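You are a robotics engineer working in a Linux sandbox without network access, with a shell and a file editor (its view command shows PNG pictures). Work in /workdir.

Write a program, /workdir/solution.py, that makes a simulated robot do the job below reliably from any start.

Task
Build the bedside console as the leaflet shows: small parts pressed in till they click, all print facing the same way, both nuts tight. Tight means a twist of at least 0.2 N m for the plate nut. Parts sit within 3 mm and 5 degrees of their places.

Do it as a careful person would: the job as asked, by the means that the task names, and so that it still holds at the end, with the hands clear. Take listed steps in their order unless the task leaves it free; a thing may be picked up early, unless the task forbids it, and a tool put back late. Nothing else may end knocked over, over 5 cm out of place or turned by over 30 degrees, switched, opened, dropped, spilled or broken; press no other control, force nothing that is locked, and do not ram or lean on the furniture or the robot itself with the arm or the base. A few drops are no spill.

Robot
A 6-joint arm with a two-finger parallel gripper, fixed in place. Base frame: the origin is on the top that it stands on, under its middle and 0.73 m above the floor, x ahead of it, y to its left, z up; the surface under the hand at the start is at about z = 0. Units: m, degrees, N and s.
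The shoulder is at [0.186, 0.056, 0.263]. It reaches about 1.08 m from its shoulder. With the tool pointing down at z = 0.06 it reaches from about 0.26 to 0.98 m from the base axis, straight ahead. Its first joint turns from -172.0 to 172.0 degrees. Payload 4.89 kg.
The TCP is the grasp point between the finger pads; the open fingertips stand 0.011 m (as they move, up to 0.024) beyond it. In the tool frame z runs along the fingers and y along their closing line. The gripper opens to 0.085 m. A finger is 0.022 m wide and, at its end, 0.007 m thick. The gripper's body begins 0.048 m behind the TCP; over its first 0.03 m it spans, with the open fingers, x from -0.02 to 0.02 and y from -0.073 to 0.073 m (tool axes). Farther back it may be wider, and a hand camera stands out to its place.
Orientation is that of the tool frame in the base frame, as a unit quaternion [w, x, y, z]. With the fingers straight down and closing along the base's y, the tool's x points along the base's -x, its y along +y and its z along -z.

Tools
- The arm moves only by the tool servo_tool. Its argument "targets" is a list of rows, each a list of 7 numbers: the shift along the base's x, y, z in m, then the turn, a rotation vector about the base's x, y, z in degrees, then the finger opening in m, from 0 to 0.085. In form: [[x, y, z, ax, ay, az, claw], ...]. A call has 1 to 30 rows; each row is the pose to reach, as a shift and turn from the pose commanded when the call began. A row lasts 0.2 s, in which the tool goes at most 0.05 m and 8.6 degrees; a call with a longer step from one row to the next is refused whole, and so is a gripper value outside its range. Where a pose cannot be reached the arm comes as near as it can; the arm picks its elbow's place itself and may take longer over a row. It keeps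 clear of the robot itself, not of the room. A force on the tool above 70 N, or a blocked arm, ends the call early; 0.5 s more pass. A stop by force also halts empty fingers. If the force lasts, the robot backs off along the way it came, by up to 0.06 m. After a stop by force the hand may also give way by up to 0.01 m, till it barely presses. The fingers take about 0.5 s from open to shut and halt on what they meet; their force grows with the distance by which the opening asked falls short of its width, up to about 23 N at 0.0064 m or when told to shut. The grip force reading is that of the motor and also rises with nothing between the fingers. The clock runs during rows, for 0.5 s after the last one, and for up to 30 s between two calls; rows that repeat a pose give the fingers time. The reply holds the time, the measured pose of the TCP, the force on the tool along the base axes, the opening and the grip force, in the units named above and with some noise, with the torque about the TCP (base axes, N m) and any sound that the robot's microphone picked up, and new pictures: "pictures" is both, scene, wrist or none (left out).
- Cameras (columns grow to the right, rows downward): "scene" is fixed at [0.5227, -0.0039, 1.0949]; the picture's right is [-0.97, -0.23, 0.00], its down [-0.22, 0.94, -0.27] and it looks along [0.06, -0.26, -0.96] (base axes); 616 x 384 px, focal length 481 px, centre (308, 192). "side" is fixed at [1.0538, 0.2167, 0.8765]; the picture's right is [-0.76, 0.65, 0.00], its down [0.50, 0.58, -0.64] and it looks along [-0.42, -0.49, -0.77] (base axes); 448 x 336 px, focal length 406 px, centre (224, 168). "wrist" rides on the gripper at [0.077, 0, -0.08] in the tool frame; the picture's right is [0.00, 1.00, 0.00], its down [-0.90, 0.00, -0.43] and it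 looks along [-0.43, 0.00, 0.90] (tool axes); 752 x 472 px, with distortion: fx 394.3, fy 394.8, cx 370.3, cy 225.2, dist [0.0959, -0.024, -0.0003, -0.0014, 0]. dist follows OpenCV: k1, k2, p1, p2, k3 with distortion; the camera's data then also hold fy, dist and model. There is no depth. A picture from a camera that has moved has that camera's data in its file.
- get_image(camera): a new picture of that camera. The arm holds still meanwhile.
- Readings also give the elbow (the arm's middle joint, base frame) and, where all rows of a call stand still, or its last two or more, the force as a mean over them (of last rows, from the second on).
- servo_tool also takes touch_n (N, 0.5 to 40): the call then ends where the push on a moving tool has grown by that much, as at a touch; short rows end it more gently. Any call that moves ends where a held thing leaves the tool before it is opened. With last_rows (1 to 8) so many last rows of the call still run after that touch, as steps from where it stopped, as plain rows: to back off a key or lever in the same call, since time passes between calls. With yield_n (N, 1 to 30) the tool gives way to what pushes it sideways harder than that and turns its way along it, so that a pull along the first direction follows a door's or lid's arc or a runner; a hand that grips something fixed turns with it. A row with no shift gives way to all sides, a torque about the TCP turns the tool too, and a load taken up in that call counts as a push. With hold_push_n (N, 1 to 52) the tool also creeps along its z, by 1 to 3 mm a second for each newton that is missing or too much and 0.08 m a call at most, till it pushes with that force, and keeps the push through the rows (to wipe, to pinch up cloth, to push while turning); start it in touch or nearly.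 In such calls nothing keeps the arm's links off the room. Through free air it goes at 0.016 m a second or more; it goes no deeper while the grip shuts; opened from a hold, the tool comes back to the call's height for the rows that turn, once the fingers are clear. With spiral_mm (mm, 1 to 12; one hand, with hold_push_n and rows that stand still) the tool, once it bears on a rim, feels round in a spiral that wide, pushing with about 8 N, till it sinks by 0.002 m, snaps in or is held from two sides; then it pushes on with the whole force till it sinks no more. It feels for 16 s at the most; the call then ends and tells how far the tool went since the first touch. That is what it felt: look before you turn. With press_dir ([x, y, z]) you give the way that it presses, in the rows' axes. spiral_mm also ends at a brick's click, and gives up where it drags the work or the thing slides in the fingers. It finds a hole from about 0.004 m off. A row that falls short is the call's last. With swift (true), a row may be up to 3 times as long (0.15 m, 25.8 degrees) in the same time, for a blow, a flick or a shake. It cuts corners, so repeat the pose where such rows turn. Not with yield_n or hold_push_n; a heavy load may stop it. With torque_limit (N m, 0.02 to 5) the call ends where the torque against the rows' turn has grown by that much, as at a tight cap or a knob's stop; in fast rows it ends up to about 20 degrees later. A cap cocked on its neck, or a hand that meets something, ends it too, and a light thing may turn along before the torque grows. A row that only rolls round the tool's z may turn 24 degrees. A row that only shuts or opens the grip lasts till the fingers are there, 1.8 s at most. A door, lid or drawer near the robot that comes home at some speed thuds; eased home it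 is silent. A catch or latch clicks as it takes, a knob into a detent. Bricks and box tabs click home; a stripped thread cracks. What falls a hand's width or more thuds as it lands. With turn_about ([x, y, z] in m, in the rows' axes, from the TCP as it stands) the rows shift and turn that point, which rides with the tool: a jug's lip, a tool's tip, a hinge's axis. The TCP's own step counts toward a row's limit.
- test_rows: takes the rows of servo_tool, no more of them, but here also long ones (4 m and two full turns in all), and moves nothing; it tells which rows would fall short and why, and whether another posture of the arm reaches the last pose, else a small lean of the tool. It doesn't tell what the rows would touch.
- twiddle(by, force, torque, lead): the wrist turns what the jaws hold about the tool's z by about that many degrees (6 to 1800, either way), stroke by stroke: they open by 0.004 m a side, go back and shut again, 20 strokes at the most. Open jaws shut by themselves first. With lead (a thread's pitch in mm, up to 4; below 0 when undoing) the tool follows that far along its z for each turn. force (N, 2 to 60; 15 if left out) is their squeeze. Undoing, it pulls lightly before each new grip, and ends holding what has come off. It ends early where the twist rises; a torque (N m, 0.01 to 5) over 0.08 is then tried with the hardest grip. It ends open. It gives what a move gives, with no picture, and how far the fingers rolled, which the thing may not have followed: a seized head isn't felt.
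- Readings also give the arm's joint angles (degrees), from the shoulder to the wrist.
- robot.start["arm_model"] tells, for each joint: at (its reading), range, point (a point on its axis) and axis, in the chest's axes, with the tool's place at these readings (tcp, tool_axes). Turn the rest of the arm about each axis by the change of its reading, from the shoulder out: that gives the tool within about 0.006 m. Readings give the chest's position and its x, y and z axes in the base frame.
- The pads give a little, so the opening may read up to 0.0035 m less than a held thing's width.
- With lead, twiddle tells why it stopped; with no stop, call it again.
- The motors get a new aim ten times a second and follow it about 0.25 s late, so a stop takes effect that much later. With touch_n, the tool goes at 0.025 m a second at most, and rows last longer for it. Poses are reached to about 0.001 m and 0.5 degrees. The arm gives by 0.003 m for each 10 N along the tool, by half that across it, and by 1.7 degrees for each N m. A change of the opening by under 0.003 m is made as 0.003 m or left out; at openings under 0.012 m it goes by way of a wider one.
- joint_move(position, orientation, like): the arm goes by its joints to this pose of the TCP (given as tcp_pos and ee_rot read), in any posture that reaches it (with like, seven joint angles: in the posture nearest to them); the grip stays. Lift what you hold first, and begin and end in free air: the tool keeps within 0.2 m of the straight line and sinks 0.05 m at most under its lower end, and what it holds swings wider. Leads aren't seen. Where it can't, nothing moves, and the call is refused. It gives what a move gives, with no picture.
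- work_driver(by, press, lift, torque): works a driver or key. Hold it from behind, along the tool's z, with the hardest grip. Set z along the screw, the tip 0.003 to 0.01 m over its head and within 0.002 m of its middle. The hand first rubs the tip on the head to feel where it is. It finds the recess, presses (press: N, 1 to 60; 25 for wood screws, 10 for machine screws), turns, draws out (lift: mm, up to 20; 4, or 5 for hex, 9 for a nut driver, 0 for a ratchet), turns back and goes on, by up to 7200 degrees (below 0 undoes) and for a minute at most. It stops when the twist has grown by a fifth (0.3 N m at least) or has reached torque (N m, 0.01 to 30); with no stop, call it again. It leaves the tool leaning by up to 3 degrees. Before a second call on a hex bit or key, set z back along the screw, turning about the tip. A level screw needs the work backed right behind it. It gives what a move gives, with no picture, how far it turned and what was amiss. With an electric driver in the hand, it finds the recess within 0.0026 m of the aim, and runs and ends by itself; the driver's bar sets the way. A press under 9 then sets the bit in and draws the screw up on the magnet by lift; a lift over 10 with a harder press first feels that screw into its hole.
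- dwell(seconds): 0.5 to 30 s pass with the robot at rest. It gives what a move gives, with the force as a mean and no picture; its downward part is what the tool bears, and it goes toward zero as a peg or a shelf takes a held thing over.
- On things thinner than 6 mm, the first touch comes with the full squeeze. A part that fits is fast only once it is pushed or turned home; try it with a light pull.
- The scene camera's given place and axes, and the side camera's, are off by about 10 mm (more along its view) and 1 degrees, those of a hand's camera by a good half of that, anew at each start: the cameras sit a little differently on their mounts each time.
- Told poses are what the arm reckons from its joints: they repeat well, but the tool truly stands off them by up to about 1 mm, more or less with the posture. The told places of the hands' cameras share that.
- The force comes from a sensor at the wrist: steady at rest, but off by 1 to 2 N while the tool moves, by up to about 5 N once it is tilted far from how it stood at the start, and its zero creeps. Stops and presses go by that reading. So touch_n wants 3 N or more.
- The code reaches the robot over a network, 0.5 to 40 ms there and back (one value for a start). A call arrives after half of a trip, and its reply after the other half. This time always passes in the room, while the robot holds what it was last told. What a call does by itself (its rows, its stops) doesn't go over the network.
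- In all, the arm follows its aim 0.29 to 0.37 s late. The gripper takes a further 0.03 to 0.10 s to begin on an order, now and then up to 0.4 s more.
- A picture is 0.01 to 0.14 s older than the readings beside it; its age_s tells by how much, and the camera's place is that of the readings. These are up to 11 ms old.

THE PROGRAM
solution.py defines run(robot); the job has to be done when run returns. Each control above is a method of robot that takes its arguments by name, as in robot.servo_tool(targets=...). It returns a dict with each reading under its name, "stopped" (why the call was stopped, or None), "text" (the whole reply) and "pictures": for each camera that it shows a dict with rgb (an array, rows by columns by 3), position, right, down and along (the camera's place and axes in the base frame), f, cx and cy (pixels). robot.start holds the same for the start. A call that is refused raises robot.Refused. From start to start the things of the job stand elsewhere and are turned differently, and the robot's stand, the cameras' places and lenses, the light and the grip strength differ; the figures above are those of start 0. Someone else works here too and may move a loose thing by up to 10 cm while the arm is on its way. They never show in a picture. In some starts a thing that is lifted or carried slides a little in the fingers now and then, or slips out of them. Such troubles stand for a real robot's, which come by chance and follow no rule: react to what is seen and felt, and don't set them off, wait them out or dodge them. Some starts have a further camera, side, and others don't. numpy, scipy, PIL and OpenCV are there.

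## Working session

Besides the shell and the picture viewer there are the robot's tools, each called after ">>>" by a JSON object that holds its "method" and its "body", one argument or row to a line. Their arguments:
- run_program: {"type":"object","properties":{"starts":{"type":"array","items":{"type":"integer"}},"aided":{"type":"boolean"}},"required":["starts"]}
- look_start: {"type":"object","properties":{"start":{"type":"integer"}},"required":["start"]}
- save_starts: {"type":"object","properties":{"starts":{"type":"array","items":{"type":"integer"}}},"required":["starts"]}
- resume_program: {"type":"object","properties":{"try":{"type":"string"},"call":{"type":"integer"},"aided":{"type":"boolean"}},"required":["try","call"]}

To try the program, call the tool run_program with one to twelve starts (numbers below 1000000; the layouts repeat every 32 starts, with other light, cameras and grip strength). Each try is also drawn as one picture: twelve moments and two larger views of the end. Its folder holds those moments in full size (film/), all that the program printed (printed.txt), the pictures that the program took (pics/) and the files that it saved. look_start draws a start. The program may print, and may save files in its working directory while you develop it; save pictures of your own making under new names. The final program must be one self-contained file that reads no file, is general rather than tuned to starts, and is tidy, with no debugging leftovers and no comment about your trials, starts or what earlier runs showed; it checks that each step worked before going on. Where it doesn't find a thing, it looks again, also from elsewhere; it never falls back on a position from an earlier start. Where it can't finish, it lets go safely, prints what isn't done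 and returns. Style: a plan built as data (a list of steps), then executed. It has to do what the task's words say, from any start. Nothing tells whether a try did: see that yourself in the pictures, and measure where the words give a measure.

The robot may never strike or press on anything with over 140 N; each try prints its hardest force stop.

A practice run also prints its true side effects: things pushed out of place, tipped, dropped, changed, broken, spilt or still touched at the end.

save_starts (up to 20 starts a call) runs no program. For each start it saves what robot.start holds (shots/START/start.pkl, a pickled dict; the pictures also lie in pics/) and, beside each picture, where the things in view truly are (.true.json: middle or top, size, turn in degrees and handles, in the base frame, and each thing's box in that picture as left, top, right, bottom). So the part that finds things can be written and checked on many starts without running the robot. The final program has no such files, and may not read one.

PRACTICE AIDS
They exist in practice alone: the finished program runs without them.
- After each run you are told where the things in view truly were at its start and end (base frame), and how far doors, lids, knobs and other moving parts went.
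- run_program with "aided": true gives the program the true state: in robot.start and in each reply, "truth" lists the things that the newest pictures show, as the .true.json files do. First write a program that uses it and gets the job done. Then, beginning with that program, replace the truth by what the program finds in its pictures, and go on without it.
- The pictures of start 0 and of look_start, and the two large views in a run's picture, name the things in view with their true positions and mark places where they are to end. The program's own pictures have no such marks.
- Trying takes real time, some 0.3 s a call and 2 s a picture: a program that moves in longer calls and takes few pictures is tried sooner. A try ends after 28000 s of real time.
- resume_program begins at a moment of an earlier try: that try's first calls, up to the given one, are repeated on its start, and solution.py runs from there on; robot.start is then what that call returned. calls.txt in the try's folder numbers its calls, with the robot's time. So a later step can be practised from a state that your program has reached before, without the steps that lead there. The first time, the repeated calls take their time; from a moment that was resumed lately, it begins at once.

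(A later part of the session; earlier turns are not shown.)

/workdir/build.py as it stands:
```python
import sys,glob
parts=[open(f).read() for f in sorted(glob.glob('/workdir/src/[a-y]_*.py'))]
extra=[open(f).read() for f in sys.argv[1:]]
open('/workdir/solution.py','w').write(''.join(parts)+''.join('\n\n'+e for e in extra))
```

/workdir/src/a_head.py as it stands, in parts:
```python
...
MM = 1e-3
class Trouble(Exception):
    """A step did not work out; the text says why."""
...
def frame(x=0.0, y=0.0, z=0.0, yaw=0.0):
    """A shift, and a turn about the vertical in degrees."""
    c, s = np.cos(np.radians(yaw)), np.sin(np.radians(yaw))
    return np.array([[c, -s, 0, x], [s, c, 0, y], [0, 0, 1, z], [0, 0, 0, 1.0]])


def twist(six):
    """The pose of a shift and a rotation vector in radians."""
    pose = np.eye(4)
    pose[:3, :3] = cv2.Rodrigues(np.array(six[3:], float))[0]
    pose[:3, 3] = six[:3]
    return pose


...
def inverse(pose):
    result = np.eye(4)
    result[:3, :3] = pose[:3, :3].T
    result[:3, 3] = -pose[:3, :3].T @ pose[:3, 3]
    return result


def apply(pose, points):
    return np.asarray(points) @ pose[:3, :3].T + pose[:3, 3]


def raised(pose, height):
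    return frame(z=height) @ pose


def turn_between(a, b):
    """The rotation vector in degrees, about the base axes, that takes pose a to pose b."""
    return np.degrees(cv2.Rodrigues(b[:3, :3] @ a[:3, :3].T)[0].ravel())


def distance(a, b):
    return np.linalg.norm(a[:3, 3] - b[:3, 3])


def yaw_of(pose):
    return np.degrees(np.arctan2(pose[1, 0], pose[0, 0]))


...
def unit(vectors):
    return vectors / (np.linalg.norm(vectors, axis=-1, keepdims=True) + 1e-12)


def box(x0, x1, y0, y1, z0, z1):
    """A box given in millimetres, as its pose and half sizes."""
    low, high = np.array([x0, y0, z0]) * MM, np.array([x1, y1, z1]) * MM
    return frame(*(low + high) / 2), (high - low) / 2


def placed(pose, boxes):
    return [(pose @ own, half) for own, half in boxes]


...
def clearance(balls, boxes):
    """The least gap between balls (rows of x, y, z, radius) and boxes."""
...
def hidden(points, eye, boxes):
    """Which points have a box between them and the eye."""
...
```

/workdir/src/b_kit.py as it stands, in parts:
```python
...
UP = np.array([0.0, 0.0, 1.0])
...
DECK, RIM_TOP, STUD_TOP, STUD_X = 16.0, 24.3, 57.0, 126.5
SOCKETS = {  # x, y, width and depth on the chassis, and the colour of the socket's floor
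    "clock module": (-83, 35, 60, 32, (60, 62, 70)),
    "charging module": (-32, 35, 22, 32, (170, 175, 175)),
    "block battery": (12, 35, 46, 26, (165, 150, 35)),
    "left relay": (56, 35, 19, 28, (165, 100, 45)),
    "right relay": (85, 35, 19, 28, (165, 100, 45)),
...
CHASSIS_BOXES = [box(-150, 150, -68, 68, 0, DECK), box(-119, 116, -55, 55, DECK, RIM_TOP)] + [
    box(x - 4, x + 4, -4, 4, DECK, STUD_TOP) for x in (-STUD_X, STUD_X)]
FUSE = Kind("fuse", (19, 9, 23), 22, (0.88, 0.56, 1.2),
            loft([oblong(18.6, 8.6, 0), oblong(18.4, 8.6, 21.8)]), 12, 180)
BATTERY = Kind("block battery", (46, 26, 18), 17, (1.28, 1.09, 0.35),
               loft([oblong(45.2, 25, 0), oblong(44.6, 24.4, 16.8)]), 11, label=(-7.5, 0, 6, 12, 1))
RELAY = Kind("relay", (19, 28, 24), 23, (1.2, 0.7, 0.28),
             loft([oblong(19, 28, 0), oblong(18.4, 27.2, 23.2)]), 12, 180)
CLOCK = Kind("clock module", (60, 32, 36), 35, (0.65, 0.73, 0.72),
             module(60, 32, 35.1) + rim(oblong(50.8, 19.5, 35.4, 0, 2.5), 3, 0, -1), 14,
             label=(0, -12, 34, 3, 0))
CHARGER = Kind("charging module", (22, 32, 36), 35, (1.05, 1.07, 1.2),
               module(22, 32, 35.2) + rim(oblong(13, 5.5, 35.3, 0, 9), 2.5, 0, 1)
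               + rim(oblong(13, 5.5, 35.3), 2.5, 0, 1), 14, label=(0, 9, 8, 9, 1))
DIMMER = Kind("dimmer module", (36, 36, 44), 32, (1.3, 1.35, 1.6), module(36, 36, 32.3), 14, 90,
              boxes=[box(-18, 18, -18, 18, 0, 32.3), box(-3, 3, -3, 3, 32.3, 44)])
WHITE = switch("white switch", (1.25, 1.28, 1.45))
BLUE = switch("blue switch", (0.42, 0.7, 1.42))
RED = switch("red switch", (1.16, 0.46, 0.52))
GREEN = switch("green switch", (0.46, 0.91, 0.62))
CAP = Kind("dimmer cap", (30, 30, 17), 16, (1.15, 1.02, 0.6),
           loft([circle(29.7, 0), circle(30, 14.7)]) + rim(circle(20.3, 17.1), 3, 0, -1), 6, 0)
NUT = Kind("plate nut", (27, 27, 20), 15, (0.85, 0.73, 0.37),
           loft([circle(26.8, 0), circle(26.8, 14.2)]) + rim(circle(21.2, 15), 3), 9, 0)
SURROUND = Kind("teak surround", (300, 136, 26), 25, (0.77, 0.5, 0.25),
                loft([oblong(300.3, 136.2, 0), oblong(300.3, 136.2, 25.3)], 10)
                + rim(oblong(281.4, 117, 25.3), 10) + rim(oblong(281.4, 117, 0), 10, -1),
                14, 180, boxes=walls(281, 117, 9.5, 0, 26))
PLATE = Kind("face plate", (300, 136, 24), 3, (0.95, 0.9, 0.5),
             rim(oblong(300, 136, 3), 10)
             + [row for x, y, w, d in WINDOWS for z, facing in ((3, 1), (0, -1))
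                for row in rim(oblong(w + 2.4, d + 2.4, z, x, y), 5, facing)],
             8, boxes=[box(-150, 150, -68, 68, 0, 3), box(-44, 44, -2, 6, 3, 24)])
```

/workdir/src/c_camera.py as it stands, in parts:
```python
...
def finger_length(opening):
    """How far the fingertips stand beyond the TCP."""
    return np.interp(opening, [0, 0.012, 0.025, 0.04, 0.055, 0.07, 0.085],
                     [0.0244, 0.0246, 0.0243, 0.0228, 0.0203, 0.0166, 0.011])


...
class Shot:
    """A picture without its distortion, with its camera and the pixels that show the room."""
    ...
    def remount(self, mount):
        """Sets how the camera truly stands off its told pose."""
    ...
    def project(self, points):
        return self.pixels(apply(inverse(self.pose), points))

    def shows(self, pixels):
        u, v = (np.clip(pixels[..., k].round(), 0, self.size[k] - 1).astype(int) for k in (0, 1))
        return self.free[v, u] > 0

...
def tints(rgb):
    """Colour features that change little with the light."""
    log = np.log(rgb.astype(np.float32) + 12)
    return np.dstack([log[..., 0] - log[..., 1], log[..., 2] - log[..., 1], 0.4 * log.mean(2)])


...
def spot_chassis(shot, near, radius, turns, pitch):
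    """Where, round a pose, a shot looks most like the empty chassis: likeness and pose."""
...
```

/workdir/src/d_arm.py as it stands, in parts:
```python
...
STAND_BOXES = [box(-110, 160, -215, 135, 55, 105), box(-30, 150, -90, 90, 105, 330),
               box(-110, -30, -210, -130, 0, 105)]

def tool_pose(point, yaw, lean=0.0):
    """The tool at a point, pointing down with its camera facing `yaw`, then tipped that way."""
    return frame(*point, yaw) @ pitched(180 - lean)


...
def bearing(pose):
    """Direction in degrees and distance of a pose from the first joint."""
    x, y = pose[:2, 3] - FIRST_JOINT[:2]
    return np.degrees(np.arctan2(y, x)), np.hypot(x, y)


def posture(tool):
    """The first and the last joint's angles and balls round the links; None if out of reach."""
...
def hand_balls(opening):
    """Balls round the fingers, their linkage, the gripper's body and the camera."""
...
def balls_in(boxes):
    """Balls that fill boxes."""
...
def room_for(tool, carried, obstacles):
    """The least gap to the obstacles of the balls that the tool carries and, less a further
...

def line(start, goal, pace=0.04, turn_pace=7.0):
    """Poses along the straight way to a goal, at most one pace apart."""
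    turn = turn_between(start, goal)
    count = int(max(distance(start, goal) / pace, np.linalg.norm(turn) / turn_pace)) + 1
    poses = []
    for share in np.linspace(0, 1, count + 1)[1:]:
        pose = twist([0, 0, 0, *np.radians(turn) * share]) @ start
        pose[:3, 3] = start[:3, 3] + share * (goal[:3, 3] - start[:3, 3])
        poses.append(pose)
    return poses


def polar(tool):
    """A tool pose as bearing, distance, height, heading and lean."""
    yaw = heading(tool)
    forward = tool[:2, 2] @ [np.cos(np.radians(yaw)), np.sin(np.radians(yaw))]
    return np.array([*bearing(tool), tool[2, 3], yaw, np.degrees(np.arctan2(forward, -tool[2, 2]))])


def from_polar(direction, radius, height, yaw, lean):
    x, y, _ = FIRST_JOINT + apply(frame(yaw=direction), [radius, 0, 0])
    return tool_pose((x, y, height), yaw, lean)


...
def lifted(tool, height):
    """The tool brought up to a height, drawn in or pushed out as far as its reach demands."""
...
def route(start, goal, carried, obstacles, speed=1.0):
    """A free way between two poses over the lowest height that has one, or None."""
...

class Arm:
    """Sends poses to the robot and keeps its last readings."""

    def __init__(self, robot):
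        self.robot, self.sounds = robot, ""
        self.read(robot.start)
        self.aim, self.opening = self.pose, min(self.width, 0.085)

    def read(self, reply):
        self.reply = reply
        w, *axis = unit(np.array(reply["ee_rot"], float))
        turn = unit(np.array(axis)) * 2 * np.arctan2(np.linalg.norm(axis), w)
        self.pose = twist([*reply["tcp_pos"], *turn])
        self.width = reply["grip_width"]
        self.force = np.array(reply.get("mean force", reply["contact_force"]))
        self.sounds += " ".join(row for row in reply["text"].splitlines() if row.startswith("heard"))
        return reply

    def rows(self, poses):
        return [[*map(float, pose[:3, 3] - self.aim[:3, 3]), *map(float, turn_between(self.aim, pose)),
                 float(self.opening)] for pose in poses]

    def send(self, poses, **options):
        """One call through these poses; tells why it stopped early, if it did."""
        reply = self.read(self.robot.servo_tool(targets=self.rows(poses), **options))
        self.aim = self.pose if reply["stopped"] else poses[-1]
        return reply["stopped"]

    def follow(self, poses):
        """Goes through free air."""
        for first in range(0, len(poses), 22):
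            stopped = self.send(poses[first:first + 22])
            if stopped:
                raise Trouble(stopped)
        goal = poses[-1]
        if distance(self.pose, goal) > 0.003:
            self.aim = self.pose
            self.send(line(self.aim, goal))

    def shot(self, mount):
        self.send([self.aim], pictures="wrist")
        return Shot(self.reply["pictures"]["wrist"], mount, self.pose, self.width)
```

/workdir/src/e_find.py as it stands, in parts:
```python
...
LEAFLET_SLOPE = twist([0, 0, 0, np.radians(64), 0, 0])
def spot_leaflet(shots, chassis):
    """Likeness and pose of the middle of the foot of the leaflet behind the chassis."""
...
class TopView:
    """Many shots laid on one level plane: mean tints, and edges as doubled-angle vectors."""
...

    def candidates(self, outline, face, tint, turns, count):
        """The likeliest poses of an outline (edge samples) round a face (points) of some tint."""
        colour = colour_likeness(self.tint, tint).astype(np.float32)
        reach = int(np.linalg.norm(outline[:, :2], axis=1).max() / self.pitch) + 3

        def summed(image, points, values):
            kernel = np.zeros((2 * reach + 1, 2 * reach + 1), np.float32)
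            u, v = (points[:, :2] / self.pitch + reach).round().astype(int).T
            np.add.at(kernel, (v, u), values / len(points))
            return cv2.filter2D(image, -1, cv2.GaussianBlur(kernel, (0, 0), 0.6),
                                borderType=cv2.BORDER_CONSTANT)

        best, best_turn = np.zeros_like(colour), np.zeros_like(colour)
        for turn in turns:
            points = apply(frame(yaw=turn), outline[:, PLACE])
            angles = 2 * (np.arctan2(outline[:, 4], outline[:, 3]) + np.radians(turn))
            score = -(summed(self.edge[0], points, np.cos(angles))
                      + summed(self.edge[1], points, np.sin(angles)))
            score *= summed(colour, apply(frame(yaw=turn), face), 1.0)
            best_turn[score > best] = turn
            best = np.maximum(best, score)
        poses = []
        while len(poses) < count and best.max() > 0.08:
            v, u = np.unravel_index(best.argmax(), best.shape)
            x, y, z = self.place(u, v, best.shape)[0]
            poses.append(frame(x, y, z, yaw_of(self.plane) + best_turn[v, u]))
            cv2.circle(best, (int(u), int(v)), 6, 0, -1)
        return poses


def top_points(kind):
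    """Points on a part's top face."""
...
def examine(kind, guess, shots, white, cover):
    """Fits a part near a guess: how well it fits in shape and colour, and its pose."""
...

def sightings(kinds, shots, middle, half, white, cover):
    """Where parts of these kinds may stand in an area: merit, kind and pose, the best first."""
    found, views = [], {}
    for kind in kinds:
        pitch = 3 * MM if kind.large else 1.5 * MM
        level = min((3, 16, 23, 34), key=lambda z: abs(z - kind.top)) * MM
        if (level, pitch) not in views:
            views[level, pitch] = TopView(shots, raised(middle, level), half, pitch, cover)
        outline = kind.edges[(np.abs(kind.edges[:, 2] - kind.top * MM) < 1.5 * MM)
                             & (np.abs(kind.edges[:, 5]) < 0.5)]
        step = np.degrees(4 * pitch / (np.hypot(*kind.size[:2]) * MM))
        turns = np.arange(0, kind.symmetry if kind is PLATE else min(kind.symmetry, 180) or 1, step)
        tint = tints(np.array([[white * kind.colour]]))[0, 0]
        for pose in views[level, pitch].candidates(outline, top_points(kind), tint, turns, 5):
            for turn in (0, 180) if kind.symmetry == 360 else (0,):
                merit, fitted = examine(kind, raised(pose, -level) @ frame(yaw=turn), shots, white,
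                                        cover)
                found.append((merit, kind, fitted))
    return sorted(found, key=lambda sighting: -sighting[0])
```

```bash
cd /workdir; python3 - <<'E'
s=open('src/d_arm.py').read()
s=s.replace("box(-110, -30, -210, -130, 0, 105)]","box(-110, -30, -210, -130, 0, 1000)]")
a=s.index('class Arm:')
s=s[:a]+'''class Arm:
    """Sends poses to the robot and keeps its last readings."""

    def __init__(self, robot):
        self.robot, self.sounds = robot, ""
        self.read(robot.start)
        self.aim, self.opening = self.pose, min(self.width, 0.085)

    def read(self, reply):
        self.reply = reply
        w, *axis = unit(np.array(reply["ee_rot"], float))
        turn = unit(np.array(axis)) * 2 * np.arctan2(np.linalg.norm(axis), w)
        self.pose = twist([*reply["tcp_pos"], *turn])
        self.width = reply["grip_width"]
        self.force = np.array(reply.get("mean force", reply["contact_force"]))
        self.sounds += "".join(row for row in reply["text"].splitlines() if row.startswith("heard"))
        return reply

    def rows(self, poses):
        rows, last = [], np.zeros(3)
        for pose in poses:
            turn = turn_between(self.aim, pose)
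            last = min(turn, turn - 360 * unit(turn), key=lambda way: np.linalg.norm(way - last))
            rows.append([*map(float, pose[:3, 3] - self.aim[:3, 3]), *map(float, last),
                         float(self.opening)])
        return rows

    def can_reach(self, poses):
        spaced = poses[::-1][::len(poses) // 20 + 1][::-1]
        return not self.robot.test_rows(targets=self.rows(spaced)).get("would fall short")

    def send(self, poses, **options):
        """One call through these poses; tells why it stopped early, if it did."""
        reply = self.read(self.robot.servo_tool(targets=self.rows(poses), **options))
        self.aim = self.pose if reply["stopped"] else poses[-1]
        return reply["stopped"]

    def follow(self, poses):
        """Goes through free air."""
        for first in range(0, len(poses), 22):
            stopped = self.send(poses[first:first + 22])
            if stopped:
                raise Trouble(stopped)
        self.settle(poses[-1], 2 * MM, 1.0)
        if distance(self.pose, poses[-1]) > 5 * MM:
            raise Trouble("the arm fell short of its goal")

    def settle(self, goal, within=0.5 * MM, degrees=0.4):
        """Corrects the pose in free air till the readings agree with the goal."""
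        for _ in range(5):
            off, turn = distance(self.pose, goal), np.linalg.norm(turn_between(self.pose, goal))
            if off < within and turn < degrees:
                return
            far = distance(self.pose, self.aim) > 1.3 * MM
            self.aim = self.pose if far else between(self.aim, self.pose, 0.5)
            stopped = self.send(line(self.aim, goal, 0.02, 4)[:20] + [goal])
            if stopped:
                raise Trouble(stopped)

    def go(self, goal, pace=0.03):
        self.follow(line(self.aim, goal, pace))

    def feel(self, goal, force):
        """Goes gently toward a goal; tells whether something was in the way."""
        return bool(self.send(line(self.aim, goal, 0.004), touch_n=force))

    def set_fingers(self, opening):
        self.opening = min(opening, 0.085)
        self.send([self.aim])

    def push(self, force, rows=1, **options):
        """Pushes along the tool till it sinks no more, and takes the load off again."""
        self.send([self.aim] * rows, hold_push_n=force, **options)
        report, reached = self.reply["text"], self.pose
        self.aim = reached @ frame(z=0.32 * MM * max(0.0, -self.force @ reached[:3, 2]))
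        self.send(line(self.aim, reached, 0.005))
        return report

    def picture(self):
        self.send([self.aim], pictures="wrist")
        return self.reply["pictures"]["wrist"]
'''
a=s.index('def line('); b=s.index('def polar')
s=s[:a]+'''def between(start, goal, share):
    pose = twist([0, 0, 0, *np.radians(turn_between(start, goal)) * share]) @ start
    pose[:3, 3] = start[:3, 3] + share * (goal[:3, 3] - start[:3, 3])
    return pose


def line(start, goal, pace=0.04, turn_pace=7.0):
    """Poses along the straight way to a goal, at most one pace apart."""
    turn = np.linalg.norm(turn_between(start, goal))
    count = int(max(distance(start, goal) / pace, turn / turn_pace)) + 1
    return [between(start, goal, (k + 1) / count) for k in range(count)]


'''+s[b:]
open('src/d_arm.py','w').write(s)

s=open('src/e_find.py').read()
s=s.replace('''    def candidates(self, outline, face, tint, turns, count):
        """The likeliest poses of an outline (edge samples) round a face (points) of some tint."""
''','''    def candidates(self, outline, face, tint, turns, is_free):
        """The likeliest poses of an outline (edge samples) round a face (points) of some tint."""
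''')
s=s.replace('''        while len(poses) < count and best.max() > 0.08:''','''        while len(poses) < 5 and best.max() > 0.08:''')
s=s.replace('''            poses.append(frame(x, y, z, yaw_of(self.plane) + best_turn[v, u]))
''','''            pose = frame(x, y, z, yaw_of(self.plane) + best_turn[v, u])
            if is_free(pose):
                poses.append(pose)
''')
a=s.index('def sightings')
s=s[:a]+'''def overlaps(kind, pose, boxes):
    """Whether a part would stand on or in any of the boxes."""
    points = apply(pose, top_points(kind)) * [1, 1, 0] + 1.5 * MM * UP
    return clearance(np.c_[points, np.full(len(points), 2 * MM)], boxes) < 0


def sightings(kinds, shots, middle, half, white, cover, taken):
    """Where parts of these kinds may stand in an area: merit, kind and pose, the best first."""
    found, views = [], {}
    for kind in kinds:
        pitch = 3 * MM if kind.large else 1.5 * MM
        level = min((3, 16, 23, 34), key=lambda z: abs(z - kind.top)) * MM
        if (level, pitch) not in views:
            views[level, pitch] = TopView(shots, raised(middle, level), half, pitch, cover)
        outline = kind.edges[(np.abs(kind.edges[:, 2] - kind.top * MM) < 1.5 * MM)
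                             & (np.abs(kind.edges[:, 5]) < 0.5)]
        step = np.degrees(4 * pitch / (np.hypot(*kind.size[:2]) * MM))
        turns = np.arange(0, kind.symmetry if kind is PLATE else min(kind.symmetry, 180) or 1, step)
        tint = tints(np.array([[white * kind.colour]]))[0, 0]
        for pose in views[level, pitch].candidates(outline, top_points(kind), tint, turns,
                                                   lambda pose: not overlaps(kind, pose, taken)):
            for turn in (0, 180) if kind.symmetry == 360 else (0,):
                merit, fitted = examine(kind, raised(pose, -level) @ frame(yaw=turn), shots, white,
                                        cover + taken)
                found.append((merit, kind, fitted))
    return sorted(found, key=lambda sighting: -sighting[0])
'''
open('src/e_find.py','w').write(s)
E
cat > src/f_bench.py <<'E'


# ---------------------------------------------------------------- knowing the bench

WORK_AREA = (0.56, 0.42)    # half sizes of the area round the chassis where the kit lies
BEYOND = [box(540, 1500, -600, 200, 0, 70), box(540, 1500, 200, 600, 0, 280),
          box(-1500, -540, -600, 600, 0, 200)]


@dataclass(eq=False)
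class Part:
    kind: Kind
    pose: np.ndarray = None     # None while it is not known where the part is
    last_seen: np.ndarray = None
    mounted: bool = False

    def lose(self, near=None):
        self.last_seen, self.pose = self.pose if near is None else near, None


class Bench:
    """What is known of the chassis, the leaflet and the parts, and how to look at them."""

    def __init__(self, arm, kinds):
        self.arm, self.parts = arm, [Part(kind) for kind in kinds]
        self.mount, self.white = np.eye(4), None
        self.chassis = self.leaflet = None

    def tall_things(self):
        """The stand, the leaflet and the wall behind it; till the leaflet is found, any place
        where it may be."""
        if self.chassis is None:
            return STAND_BOXES + [box(-2000, 2000, -2000, 2000, 0, 200)]
        foot, half = (self.chassis @ frame(y=0.2), 330) if self.leaflet is None else (self.leaflet, 214)
        return (STAND_BOXES + placed(foot @ LEAFLET_SLOPE, [box(-half, half, 0, 305, -90, 1)])
                + placed(foot, [box(-half, half, 80, 210, 0, 150), box(-2000, 2000, 205, 400, 0, 1500)]))

    def low_things(self, without=None):
        boxes = placed(self.chassis, CHASSIS_BOXES)
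        for part in self.parts:
            if part.pose is not None and part is not without:
                boxes += placed(part.pose, part.kind.boxes)
        return boxes

    def obstacles(self, without=None):
        if self.chassis is None:
            return self.tall_things()
        return self.tall_things() + placed(self.chassis, BEYOND) + self.low_things(without)

    def travel(self, goal, load=None, held=None, speed=1.0, beyond=()):
        """Goes to a pose if there is a free way and the poses beyond it can be reached too."""
        balls = hand_balls(round(self.arm.width, 3))
        way = route(self.arm.aim, goal, balls if load is None else np.vstack([balls, load]),
                    self.obstacles(held), speed)
        if way is None or not self.arm.can_reach(way + list(beyond)):
            return False
        self.arm.follow(way)
        return True

    def shot(self):
        return Shot(self.arm.picture(), self.mount, self.arm.pose, self.arm.width)

    def look_at(self, point, height, turn=0.0, lean=0.0):
        """A shot of a point from this height, the camera facing `turn` off the way outward from
        the arm's base as nearly as there is room for; None if there is none."""
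        outward = bearing(frame(*point))[0] - 12
        obstacles, cover = self.obstacles(), self.tall_things()
        options = itertools.product((0, 25, -25, 50, -50, 90, -90, 130, -130, 165, -165),
                                    (0, 12, -12, 24, 36, 48), (1.0, 1.3))
        for aside, tip, farther in sorted(options, key=lambda o: abs(o[0]) / 4 + abs(o[1]) + 60 * o[2]):
            tool = tool_pose(point, outward + turn + aside, lean + tip) @ frame(z=-height * farther)
            eye = apply(tool, [0.077, 0, -0.08])
            if (room_for(tool, hand_balls(0.085), obstacles) > 0.025
                    and (self.chassis is None or not hidden(np.array([point]), eye, cover)[0])
                    and self.travel(tool)):
                return self.shot()
        return None

    def find_chassis(self):
        """Finds the chassis in the fixed cameras' pictures, or else with the hand camera."""
        def anywhere(shot):
            return spot_chassis(shot, frame(0.45), 0.65, range(0, 360, 5), 0.005)

        def from_the_hand():
            for direction, radius in itertools.product((0, -35, 35, -70, 70), (0.55, 0.8)):
                self.chassis = None
                shot = self.look_at(from_polar(direction, radius, 0, 0, 0)[:3, 3], 0.36)
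                if shot:
                    yield anywhere(shot)

        fixed = [anywhere(Shot(picture)) for name, picture in self.arm.robot.start["pictures"].items()
                 if name != "wrist"]
        for likeness, guess in itertools.chain(sorted(fixed, key=lambda s: -s[0]), from_the_hand()):
            if likeness > 0.5:
                self.chassis = guess
                shot = self.look_at(guess[:3, 3], 0.3)
                if shot:
                    likeness, self.chassis = spot_chassis(shot, guess, 0.06, range(-10, 11, 2), 0.003)
                    if likeness > 0.55:
                        return shot
        raise Trouble("the chassis was not found")

    def calibrate(self, shots):
        """Measures the chassis and the camera's mount; adds the shots that it takes."""
        views = ((0, 0.17, -110, 0), (-0.05, 0.13, 0, 0), (0.05, 0.13, 80, 0), (0, 0.17, 160, 0),
                 (0, 0.2, 20, 25))
        for aside in (0, 30):
            for x, height, turn, lean in views:
                shot = self.look_at(apply(self.chassis, [x, 0, 0]), height, turn + aside, lean)
                shots += [shot] if shot else []
            rough = [spot_chassis(shot, self.chassis, 0.04, range(-4, 5, 2), 0.002)[1] for shot in shots]
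            chassis, mount, quality = calibrate(shots, rough)
            if quality > 0.6 and len(shots) > 3:
                self.chassis, self.mount = chassis, mount
                for shot in shots:
                    shot.remount(mount)
                return
        raise Trouble("the chassis could not be measured")

    def cover_area(self, shots, views):
        """Adds shots till every spot of the work area that can be seen is in so many of them."""
        x, y = np.mgrid[-0.48:0.49:0.06, -0.33:0.34:0.06]
        spots = apply(self.chassis, np.c_[x.ravel(), y.ravel(), np.full(x.size, 0.02)])
        cover = self.tall_things()
        spots = spots[[clearance(np.array([[*spot, 0.005], [*(spot + 0.06 * UP), 0]]), cover) > 0
                       for spot in spots]]

        def shown(shot):
            return (shot.shows(shot.project(spots)) & ~hidden(spots, shot.eye, cover)
                    & (np.linalg.norm(spots - shot.eye, axis=1) < 0.5))

        lacking = views - sum(shown(shot).astype(int) for shot in shots) + np.zeros(len(spots))
        apart = np.linalg.norm(spots[:, None] - spots[None], axis=2)
        while (lacking > 0).any():
            gain = (apart < 0.16) @ (lacking > 0) - 12 * np.linalg.norm(spots - self.arm.pose[:3, 3], axis=1)
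            target = np.where(lacking > 0, gain, -np.inf).argmax()
            shot = self.look_at(spots[target], 0.25, 35 * (len(shots) % 3 - 1))
            if shot:
                shots.append(shot)
                lacking -= shown(shot) & (apart[target] > 0.01)
            lacking[target] -= 1 if shot else views

    def lost(self):
        return [part for part in self.parts if part.pose is None]

    def identify(self, shots, middle, half):
        """Gives places in an area to the lost parts that the shots show there."""
        for large in (True, False):
            kinds = dict.fromkeys(part.kind for part in self.lost() if part.kind.large == large)
            for merit, kind, pose in sightings(kinds, shots, middle, np.add(half, 0.15 * large),
                                               self.white, self.tall_things(), self.low_things()):
                wanting = [part for part in self.lost() if part.kind is kind]
                if wanting and merit > 0.5 and not overlaps(kind, pose, self.low_things()):
                    wanting[0].pose = pose

    def survey(self, shots):
        """Seeks the lost parts all over the work area."""
        for views in (2, 4):
            self.cover_area(shots, views)
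            if self.white is None:
                self.white = np.median([np.median(shot.rgb[shot.free > 0], axis=0) for shot in shots], axis=0)
            if self.leaflet is None:
                likeness, foot = spot_leaflet(shots, self.chassis)
                self.leaflet = foot if likeness > 0.55 else None
            self.identify(shots, self.chassis, WORK_AREA)
            if not self.lost():
                return

    def explore(self):
        shots = [self.find_chassis()]
        self.calibrate(shots)
        self.survey(shots)

    def search(self):
        """Seeks each lost part round the place where it last was, and then everywhere."""
        self.arm.set_fingers(0.085)
        shots = []
        for part in self.lost():
            for turns in ((0, 80, -80), (150, 40, -40)):
                if part.pose is None and part.last_seen is not None:
                    middle = frame(*part.last_seen[:2, 3], self.chassis[2, 3])
                    shots += filter(None, (self.look_at(middle[:3, 3], 0.24, turn) for turn in turns))
                    if shots:
                        self.identify(shots, middle, (0.18, 0.18))
        if self.lost():
            self.survey(shots)

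    def review(self, target, shot):
        """Checks a part and its loose neighbours against a close shot; those that are not
        there any more count as lost."""
        for part in self.parts:
            if part.pose is None or (part is not target and (
                    part.mounted or distance(part.pose, target.pose if target.pose is not None
                                             else target.last_seen) > 0.15)):
                continue
            cover = self.tall_things() + self.low_things(part)
            face = apply(part.pose, top_points(part.kind))
            in_view = (shot.shows(shot.project(face)) & ~hidden(face, shot.eye, cover)).mean()
            if part is target or in_view == 1:
                merit, pose = examine(part.kind, part.pose, [shot], self.white, cover)
                if merit < (0.5 if part is target else 0.3):
                    part.lose()
                elif part is target:
                    part.pose = pose
E
cat > src/g_work.py <<'E'


# ---------------------------------------------------------------- handling the parts

@dataclass
class Grip:
    """A way to hold a part: the tool's pose in the part's axes, and the width held."""
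    pose: np.ndarray
    width: float
    cost: float = 0.0

    def load(self, kind):
        """Balls round the held part, in the tool's axes."""
        return balls_in(placed(inverse(self.pose), kind.boxes))


def pinch(kind, x, y, turn, width, lean=0.0, cost=0.0):
    """A grip at a place on a part, given in mm, with the tool turned and leaning."""
    slant = np.radians(abs(lean))
    tips = 5 + 11 * np.sin(slant) if lean else kind.grip
    hold = max(tips, 0.65 * min(kind.size[2], 26))
    back = finger_length(width * MM) - (hold - tips) / np.cos(slant) * MM
    tool = tool_pose(np.array([x, y, hold]) * MM, turn, lean) @ frame(z=-back)
    return Grip(tool, width * MM, cost + abs(lean) / 30)


def straight_grips(kind):
    """The grips with which a part can be mounted."""
    width, depth, _ = kind.size
    if kind is SURROUND:
        return [pinch(kind, x, y, turn, 9.5, cost=abs(x) / 20)
                for x in (0, -6, 6) for y in (-63.3, 63.3) for turn in (0, 180)]
    if kind is PLATE:
        return [pinch(kind, 0, 2, turn, 8) for turn in (0, 180)]
    if not kind.symmetry:
        return [pinch(kind, 0, 0, turn, width) for turn in range(0, 360, 20)]
    return [pinch(kind, 0, 0, turn, width if turn % 180 else depth, cost=0.3 * bool(turn % 180))
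            for turn in (0, 90, 180, 270)]


def reaching_grips(kind):
    """The grips with which a part can be fetched from an awkward place."""
    width, depth, _ = kind.size
    if kind is SURROUND:
        places = ([(x, y, 0, 9.5) for x in (0, -60, 60, -110, 110) for y in (-63.3, 63.3)]
                  + [(x, 0, 90, 9.5) for x in (-145.3, 145.3)])
    elif kind is PLATE:
        places = [(x, 2, 0, 8) for x in (0, -18, 18, -34, 34)]
    elif not kind.symmetry:
        places = [(0, 0, turn, width) for turn in range(0, 180, 20)]
    else:
        places = [(0, 0, 0, depth), (0, 0, 90, width)]
    return [pinch(kind, x, y, turn + half, across, lean, abs(x) / 100)
            for x, y, turn, across in places for half in (0, 180)
            for lean in (0, 15, -15, 30, -30, 45, -45)]


class Worker:
    """Takes, carries and mounts the parts."""

    def __init__(self, arm, bench):
        self.arm, self.bench = arm, bench
        self.held = self.grip = None

    def room_at(self, part, pose, grip, spare):
        """The least gap to other things while the hand comes to a part at a pose, open by
        `spare` more than its width, and shuts on it."""
        obstacles, tool = self.bench.obstacles(part), pose @ grip.pose
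        opened, shut = (hand_balls(round(grip.width + more, 3)) for more in (spare, 0))
        room = room_for(tool, opened, obstacles)
        if room > 0:
            room = min(room, room_for(tool, shut, obstacles),
                       *(room_for(tool @ frame(z=-back), opened, obstacles) for back in (0.02, 0.045, 0.08)))
        return room

    def ways_to_take(self, part, pose, grips):
        """The grips that have room at a pose, each with its cost and its opening."""
        ways = []
        for grip in grips:
            for spare in (0.016, 0.01, 0.006):
                room = self.room_at(part, pose, grip, spare)
                if room > 0.002 or room < -0.01:
                    break
            if room > 0.0005:
                cost = grip.cost + 60 * (0.016 - spare) + 200 * max(0, 0.006 - room)
                ways.append((cost, grip, grip.width + spare))
        return sorted(ways, key=lambda way: way[0])

    def ways_to_mount(self, part, pose, seat):
        """Grip, opening and final pose for each way from a pose to the seat, the best first."""
        kind, ways = part.kind, []
        for cost, grip, opening in self.ways_to_take(part, pose, straight_grips(kind)):
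            tool = pose @ grip.pose
            if kind.large and route(tool, lifted(tool, 0.2), grip.load(kind),
                                    self.bench.obstacles(part)) is None:
                continue
            for turn in range(0, 360, kind.symmetry or 45):
                final = seat @ frame(yaw=turn)
                room = self.room_at(part, final, grip, 0.004)
                if room > (-0.002 if kind is SURROUND else 0):
                    rolls = posture(tool)[1], posture(final @ grip.pose)[1]
                    ways.append((cost + 200 * max(0, 0.005 - room) + abs(rolls[1] - rolls[0]) / 600
                                 + max(0, max(map(abs, rolls)) - 155) / 20, grip, opening, final))
        return [way[1:] for way in sorted(ways, key=lambda way: way[0])]

    def grasp(self, part, grip, opening):
        """Looks at a part from close by and grips it; False if there is no way there."""
        arm, planned = self.arm, part.pose
        tool = planned @ grip.pose
        if not self.bench.travel(tool @ frame(z=-0.08), beyond=[tool]):
            return False
        arm.set_fingers(max(opening, 0.06))
        self.bench.review(part, self.bench.shot())
        if part.pose is not None and not part.kind.symmetry:
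            part.pose = frame(*part.pose[:3, 3], yaw_of(planned))
        if self.bench.lost() or distance(part.pose, planned) > 0.004:
            raise Trouble("something has been moved")
        part.pose[2, 3] = planned[2, 3] if part.mounted else self.bench.chassis[2, 3]
        tool, arm.opening = part.pose @ grip.pose, opening
        above = tool @ frame(z=-(part.kind.size[2] + 4) * MM)
        arm.follow(line(arm.aim, above, 0.015) + [above])
        arm.settle(above, 0.8 * MM, 0.8)
        if arm.feel(tool, 6):
            part.lose()
            raise Trouble("the fingers met something on their way down")
        arm.settle(tool, 0.8 * MM, 0.8)
        arm.set_fingers(0)
        if not -0.0036 < arm.width - grip.width < 0.002:
            arm.set_fingers(opening)
            part.lose()
            raise Trouble("the fingers did not close on the part as they should")
        self.held, self.grip = part, Grip(grip.pose, arm.width)
        return True

    def carry(self, pose):
        """Carries the held part to a pose; False if there is no way."""
        kind = self.held.kind
        return self.bench.travel(pose @ self.grip.pose, self.grip.load(kind), self.held,
                                 0.5 if kind.large else 0.85)

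    def release(self, spare=0.005):
        """Lets go of the held part and draws the hand back."""
        part, self.held = self.held, None
        part.pose = self.arm.pose @ inverse(self.grip.pose)
        self.arm.set_fingers(self.grip.width + spare)
        self.arm.send(line(self.arm.aim, self.arm.aim @ frame(z=-0.012), 0.006))
        self.arm.go(raised(self.arm.aim, 0.06))

    def set_down(self, pose):
        """Lowers the held part onto the table at a pose below it."""
        self.arm.feel(raised(pose, -0.0015) @ self.grip.pose, 4)
        part = self.held
        self.release(0.01)
        part.pose = pose

    def free_places(self, part, near):
        """Free spots of the table in easy reach, the nearest first."""
        x, y = np.mgrid[-0.36:0.37:0.03, -0.3:0.13:0.03]
        spots = [self.bench.chassis @ frame(*spot) for spot in zip(x.ravel(), y.ravel())]
        obstacles, radius = self.bench.obstacles(part), np.hypot(*part.kind.size[:2]) / 2 * MM
        return sorted((spot for spot in spots if 0.36 < bearing(spot)[1] < 0.8
                       and clearance(np.array([[*spot[:2, 3], 0.01, radius]]), obstacles) > 0.03),
                      key=lambda spot: distance(spot, near))

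    def fetch(self, part, seat):
        """Moves a small part to a place from which it can be mounted."""
        for _, grip, opening in self.ways_to_take(part, part.pose, reaching_grips(part.kind))[:12]:
            for spot, turn in itertools.product(self.free_places(part, part.pose)[:12], (0, 40, -40)):
                swing = bearing(spot)[0] - bearing(part.pose)[0] + turn
                place = frame(*spot[:3, 3], yaw_of(part.pose) + swing)
                if self.room_at(part, place, grip, 0.01) > 0.003 and self.ways_to_mount(part, place, seat):
                    if not self.grasp(part, grip, opening):
                        break
                    if not self.carry(raised(place, 0.015)):
                        raise Trouble("there is no way to carry it")
                    return self.set_down(place)
        raise Trouble("no grip reaches it")

    def slide(self, part, seat):
        """Slides a large part to a place from which it can be mounted."""
        obstacles, body = self.bench.obstacles(part), balls_in(part.kind.boxes)
        ways = self.ways_to_take(part, part.pose, reaching_grips(part.kind))[:12]

        def is_free(pose):
            return (clearance(np.c_[apply(pose, body[:, :3]), body[:, 3]], obstacles) > 0.005
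                    and (np.abs(apply(inverse(self.bench.chassis), pose[:3, 3])[:2]) < (0.38, 0.28)).all())

        for length, direction, turn in itertools.product(np.arange(0.03, 0.25, 0.03), range(0, 360, 20),
                                                         (0, 15, -15)):
            place = frame(*apply(frame(yaw=direction), [length, 0, 0])) @ part.pose @ frame(yaw=turn)
            path = line(part.pose, place, 0.01, 2)
            if not (all(map(is_free, path[::-1][:1])) and self.ways_to_mount(part, place, seat)):
                continue
            for _, grip, opening in ways:
                if (all(room_for(pose @ grip.pose, np.vstack([hand_balls(round(opening, 3)),
                                                              grip.load(part.kind) + [0, 0, -0.002, 0]]),
                                 obstacles) > 0 for pose in path) and self.grasp(part, grip, opening)):
                    self.arm.follow([raised(pose, 0.001) @ grip.pose for pose in line(part.pose, place, 0.01, 2)])
                    return self.set_down(place)
        raise Trouble("no grip reaches it")

    def take(self, part, seat):
        """Takes a part so that it can go on its seat; gives the pose in which it is to end."""
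        for _ in range(3):
            for grip, opening, final in self.ways_to_mount(part, part.pose, seat)[:8]:
                if self.grasp(part, grip, opening):
                    return final
            (self.slide if part.kind.large else self.fetch)(part, seat)
        raise Trouble("no grip reaches it")

    def line_up(self, final, height):
        """Holds the part at a height over its final pose, as the camera sees it in the hand."""
        if not self.carry(raised(final, height + 0.01)):
            raise Trouble("there is no way to carry it")
        self.measure_grip()
        self.arm.settle(raised(final, height) @ self.grip.pose)

    def measure_grip(self):
        picture = self.arm.picture()

    def press_in(self, final):
        """Presses the held part home till it clicks."""
        part = self.held
        self.line_up(final, 0.013)
        self.arm.sounds = ""
        self.arm.push(28, spiral_mm=3)
        clicked = bool(self.arm.sounds)
        self.release()
        if not clicked:
            raise Trouble("it did not click")
        part.pose, part.mounted = final, True
E
cat > tmp/x_dev.py <<'E'
import pickle, time
OUT=[]
SKIP=('chest','elbow','joint','truth','tcp_pos','ee_rot','torque','contact_force','grasp_force','clock','grip_width','mean force')
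def six(T): return np.r_[T[:3,3]*1e3,turn_between(np.eye(4),T)].round(1).tolist()
class Spy:
    def __init__(s,robot): s.r=robot; s.start=robot.start; s.Refused=robot.Refused; s.n=0; s.truth=robot.start.get('truth',[]); s.tag=''
    def __getattr__(s,name):
        def call(**kw):
            r=getattr(s.r,name)(**kw); s.n+=1
            extra=' | '.join(l for l in r['text'].split('\n') if not l.startswith(SKIP))
            opts={k:v for k,v in kw.items() if k not in('targets','pictures')}
            if name=='test_rows':
                if r.get('would fall short'): print('   #%d short:'%s.n,r['would fall short'][:110])
            elif extra or (opts and 'touch_n' not in opts): print('   #%d'%s.n,name[:5],opts,'t',r.get('clock'),'z',r.get('tcp_pos',[0]*3)[2],'F',r.get('contact_force'),'w',r.get('grip_width'),extra[:260])
            if r.get('pictures'):
                s.truth=r.get('truth',[]); q=dict(r); q['n']=s.n; q['tag']=s.tag
                q['pictures']={k:dict(p,rgb=cv2.imencode('.png',np.asarray(p['rgb'],np.uint8))[1]) for k,p in r['pictures'].items()}; OUT.append(q)
            return r
        return call
def true_off(spy,kind,pose):
    T=[t for t in spy.truth if t['name']==kind.name]
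    if not T or pose is None: return None
    c=apply(pose,[0,0,kind.size[2]*MM/2]); t=min(T,key=lambda t:np.linalg.norm(c-t['centre'])); sy=kind.symmetry or 1
    return ((c-t['centre'])*1e3).round(1).tolist(),round(float((yaw_of(pose)-t['yaw']+sy/2)%sy-sy/2),1),t.get('tilt')
def save(bench,name='out.pkl'):
    pickle.dump(dict(out=OUT,chassis=bench.chassis,mount=bench.mount,leaflet=bench.leaflet,white=bench.white,parts=[(p.kind.name,p.pose,p.mounted) for p in bench.parts]),open(name,'wb'))
E
cat > tmp/x_try1.py <<'E'
ORDER=[(FUSE,'fuse'),(BATTERY,'block battery'),(RELAY,'left relay'),(RELAY,'right relay'),(CLOCK,0),(CHARGER,0),(WHITE,0),(BLUE,0),(RED,0),(GREEN,0),(DIMMER,0)]
def run(robot):
    spy=Spy(robot); arm=Arm(spy); bench=Bench(arm,[k for k,_ in ORDER]+[SURROUND,PLATE,CAP,NUT,NUT]); w=Worker(arm,bench)
    try:
        t=time.time(); bench.explore(); print('explored',arm.reply['clock'],len(OUT),round(time.time()-t),'lost',[p.kind.name for p in bench.lost()])
        for part,(kind,name) in zip(bench.parts,ORDER):
            x,y=SOCKETS[name or kind.name][:2]; seat=bench.chassis@frame(x*MM,y*MM,DECK*MM)
            for attempt in range(3):
                try:
                    if bench.lost(): bench.search()
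                    spy.tag=kind.name+' look'; final=w.take(part,seat); print(kind.name,'#',spy.n,'taken',true_off(spy,kind,part.pose),six(w.grip.pose),w.grip.width)
                    spy.tag=kind.name+' held'; n=len(OUT); w.press_in(final); OUT[n]['grip']=w.grip.pose
                    break
                except Trouble as e:
                    print('TROUBLE',kind.name,e)
                    if w.held or 'click' in str(e): return
    finally:
        save(bench); print('calls',spy.n,arm.reply['clock'],round(time.time()-t))
E
python3 build.py tmp/x_dev.py tmp/x_try1.py; python3 -c "import solution"
```

```text
(no output)
```

>>> {"method": "run_program", "body": {
  "starts": [0],
  "aided": true
}}

```text
start 0: the program ran to its end; ended at 391 s after 232 calls; force stops 0; side effects: none; picture: runs/009_start0/film.png
truly, at the start (base frame, m): teak surround middle [0.869, -0.359, 0.013], turned -90.0 degrees; face plate middle [0.338, -0.335, 0.012], turned -90.0 degrees; block battery middle [0.974, -0.419, 0.009], turned -74.0 degrees; relay middle [0.451, -0.442, 0.012], turned -49.0 degrees; relay middle [0.578, -0.427, 0.012], turned 91.0 degrees; fuse middle [0.892, -0.162, 0.012], turned -121.0 degrees; clock module middle [0.691, -0.455, 0.018], turned -42.0 degrees; charging module middle [0.577, -0.473, 0.018], turned -7.0 degrees; dimmer module middle [0.38, -0.118, 0.022], turned 133.0 degrees; white switch middle [0.59, -0.209, 0.019], turned -146.0 degrees; blue switch middle [0.538, -0.141, 0.019], turned 63.0 degrees; red switch middle [0.459, -0.083, 0.019], turned -126.0 degrees; green switch middle [0.816, -0.147, 0.019], turned 47.0 degrees; dimmer cap middle [0.444, -0.153, 0.009], turned 151.0 degrees;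 plate nut middle [0.278, -0.102, 0.01], turned 81.0 degrees; plate nut middle [0.21, -0.449, 0.01], turned -39.0 degrees
truly, at the end (base frame, m): teak surround middle [0.869, -0.359, 0.013], turned -90.0 degrees; face plate middle [0.338, -0.335, 0.012], turned -90.0 degrees; block battery middle [0.588, -0.365, 0.025], turned -179.0 degrees; relay middle [0.515, -0.365, 0.028], turned 0.0 degrees; relay middle [0.544, -0.365, 0.028], turned -180.0 degrees; fuse middle [0.5, -0.297, 0.027], turned -180.0 degrees; clock module middle [0.683, -0.365, 0.034], turned -180.0 degrees; charging module middle [0.632, -0.365, 0.034], turned -180.0 degrees; dimmer module middle [0.38, -0.118, 0.022], turned 133.0 degrees; white switch middle [0.695, -0.328, 0.04], turned 146.0 degrees; blue switch middle [0.538, -0.141, 0.019], turned 63.0 degrees; red switch middle [0.459, -0.083, 0.019], turned -126.0 degrees; green switch middle [0.816, -0.147, 0.019], turned 47.0 degrees; dimmer cap middle [0.444, -0.153, 0.009], turned 151.0 degrees; plate nut middle [0.278, -0.102, 0.01], turned 81.0 degrees; plate nut middle [0.21, -0.449, 0.01], turned -39.0 degrees
ed one
   #117 servo {'touch_n': 4} t 196.1 z 0.0296 F [0.7, -1.4, 0.2] w 0.046 stopped in row 5: the force on the tool changed by as much as was asked; the commanded pose now lies on the row's line, as far along as the tool got
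block battery # 127 taken ([1.5, -0.2, 0.2], 0.2, 0) [-0.0, 0.0, 35.2, 0.0, 180.0, 0.0] 0.026
   #137 servo {'hold_push_n': 28, 'spiral_mm': 3} t 231.9 z 0.048 F [0.7, -0.1, 1.8] w 0.026 the tool went since the first touch: [-0.0005, -0.0002, -0.008] | heard: snap | stopped in row 1: it sank and bears again, or is held from two sides; the commanded pose is now the measured one
relay # 149 taken ([1.3, -0.1, 0.2], 0.1, 0) [-0.0, 0.0, 36.0, 0.0, 180.0, 0.0] 0.0279
   #158 servo {'hold_push_n': 28, 'spiral_mm': 3} t 270.5 z 0.052 F [-0.3, -0.2, 1.6] w 0.0279 the tool went since the first touch: [-0.0003, 0.0, -0.0067] | heard: snap | stopped in row 1: it sank and bears again, or is held from two sides; the commanded pose is now the measured one
relay # 170 taken ([2.0, -0.9, 0.2], 0.6, 0) [-0.0, 0.0, 36.0, 0.0, 180.0, 0.0] 0.0279
   #179 servo {'hold_push_n': 28, 'spiral_mm': 3} t 304.6 z 0.0518 F [0.5, -0.7, 2.3] w 0.0279 the tool went since the first touch: [0.0003, 0.0, -0.0063] | heard: snap | stopped in row 1: it sank and bears again, or is held from two sides; the commanded pose is now the measured one
clock module # 191 taken ([1.6, 0.5, 0.2], -0.2, 0) [-0.0, 0.0, 37.6, 0.0, 180.0, 0.0] 0.0319
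   #198 servo {'hold_push_n': 28, 'spiral_mm': 3} t 335.1 z 0.0539 F [-0.1, -0.9, 1.5] w 0.0319 the tool went since the first touch: [-0.0009, 0.0002, -0.0045] | heard: snap | stopped in row 1: it sank and bears again, or is held from two sides; the commanded pose is now the measured one
charging module # 211 taken ([0.6, -0.3, 0.2], -0.2, 0) [0.0, -0.0, 37.6, 180.0, -0.0, -0.0] 0.0319
   #217 servo {'hold_push_n': 28, 'spiral_mm': 3} t 371.1 z 0.0525 F [0.4, -1.6, 2.0] w 0.0319 the tool went since the first touch: [-0.0005, 0.0, -0.0066] | heard: snap | stopped in row 1: it sank and bears again, or is held from two sides; the commanded pose is now the measured one
white switch # 230 taken ([1.9, 0.6, 0.2], -0.2, 0) [0.0, -0.0, 37.2, 180.0, -0.0, -0.0] 0.0361
   #232 servo {} t 391.5 z 0.087 F [0.4, -1.3, -0.2] w 0.0 stopped in row 12: the held thing left the tool; the commanded pose is now the measured one
TROUBLE white switch stopped in row 12: the held thing left the tool; the commanded pose is now the measured one
calls 232 391.5 401
```

```bash
cd /workdir; head -12 runs/009_start0/printed.txt | cut -c1-250; sed -n '185,235p' runs/009_start0/calls.txt | cut -c1-150
```

```text
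explored 115.0 30 129 lost []
fuse # 97 taken ([1.2, 0.6, -0.3], -1.6, 0) [0.0, -0.0, 36.6, 180.0, -0.0, -0.0] 0.0092
   #102 servo {'hold_push_n': 28, 'spiral_mm': 3} t 172.8 z 0.0521 F [0.5, 0.2, 1.8] w 0.0088 the tool went since the first touch: [0.0012, 0.0005, -0.0064] | heard: snap | stopped in row 1: it sank and bears again, or is held from two sides; the com
   #117 servo {'touch_n': 4} t 196.1 z 0.0296 F [0.7, -1.4, 0.2] w 0.046 stopped in row 5: the force on the tool changed by as much as was asked; the commanded pose now lies on the row's line, as far along as the tool got
block battery # 127 taken ([1.5, -0.2, 0.2], 0.2, 0) [-0.0, 0.0, 35.2, 0.0, 180.0, 0.0] 0.026
   #137 servo {'hold_push_n': 28, 'spiral_mm': 3} t 231.9 z 0.048 F [0.7, -0.1, 1.8] w 0.026 the tool went since the first touch: [-0.0005, -0.0002, -0.008] | heard: snap | stopped in row 1: it sank and bears again, or is held from two sides; the com
relay # 149 taken ([1.3, -0.1, 0.2], 0.1, 0) [-0.0, 0.0, 36.0, 0.0, 180.0, 0.0] 0.0279
   #158 servo {'hold_push_n': 28, 'spiral_mm': 3} t 270.5 z 0.052 F [-0.3, -0.2, 1.6] w 0.0279 the tool went since the first touch: [-0.0003, 0.0, -0.0067] | heard: snap | stopped in row 1: it sank and bears again, or is held from two sides; the comm
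relay # 170 taken ([2.0, -0.9, 0.2], 0.6, 0) [-0.0, 0.0, 36.0, 0.0, 180.0, 0.0] 0.0279
   #179 servo {'hold_push_n': 28, 'spiral_mm': 3} t 304.6 z 0.0518 F [0.5, -0.7, 2.3] w 0.0279 the tool went since the first touch: [0.0003, 0.0, -0.0063] | heard: snap | stopped in row 1: it sank and bears again, or is held from two sides; the comma
clock module # 191 taken ([1.6, 0.5, 0.2], -0.2, 0) [-0.0, 0.0, 37.6, 0.0, 180.0, 0.0] 0.0319
   #198 servo {'hold_push_n': 28, 'spiral_mm': 3} t 335.1 z 0.0539 F [-0.1, -0.9, 1.5] w 0.0319 the tool went since the first touch: [-0.0009, 0.0002, -0.0045] | heard: snap | stopped in row 1: it sank and bears again, or is held from two sides; the 
185 310.7 s test_rows
186 313.0 s servo_tool
187 314.1 s servo_tool
188 315.0 s servo_tool
189 316.6 s servo_tool
190 319.5 s servo_tool
191 321.3 s servo_tool
192 321.4 s test_rows
193 326.5 s servo_tool
194 328.8 s servo_tool
195 329.8 s servo_tool
196 330.9 s servo_tool
197 332.0 s servo_tool
198 335.1 s servo_tool
199 336.0 s servo_tool
200 337.5 s servo_tool
201 338.8 s servo_tool
202 340.1 s servo_tool
203 340.2 s test_rows
204 341.9 s servo_tool
205 343.0 s servo_tool
206 343.9 s servo_tool
207 345.5 s servo_tool
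208 346.6 s servo_tool
209 347.7 s servo_tool
210 350.6 s servo_tool
211 351.8 s servo_tool
212 351.8 s test_rows
213 356.9 s servo_tool
214 360.9 s servo_tool
215 361.8 s servo_tool
216 362.9 s servo_tool
217 371.1 s servo_tool
218 372.0 s servo_tool
219 373.5 s servo_tool
220 374.6 s servo_tool
221 375.9 s servo_tool
222 377.1 s servo_tool
223 377.1 s test_rows
224 379.1 s servo_tool
225 380.2 s servo_tool
226 381.1 s servo_tool
227 382.7 s servo_tool
228 383.8 s servo_tool
229 386.8 s servo_tool
230 388.6 s servo_tool
231 388.6 s test_rows
232 391.5 s servo_tool
```

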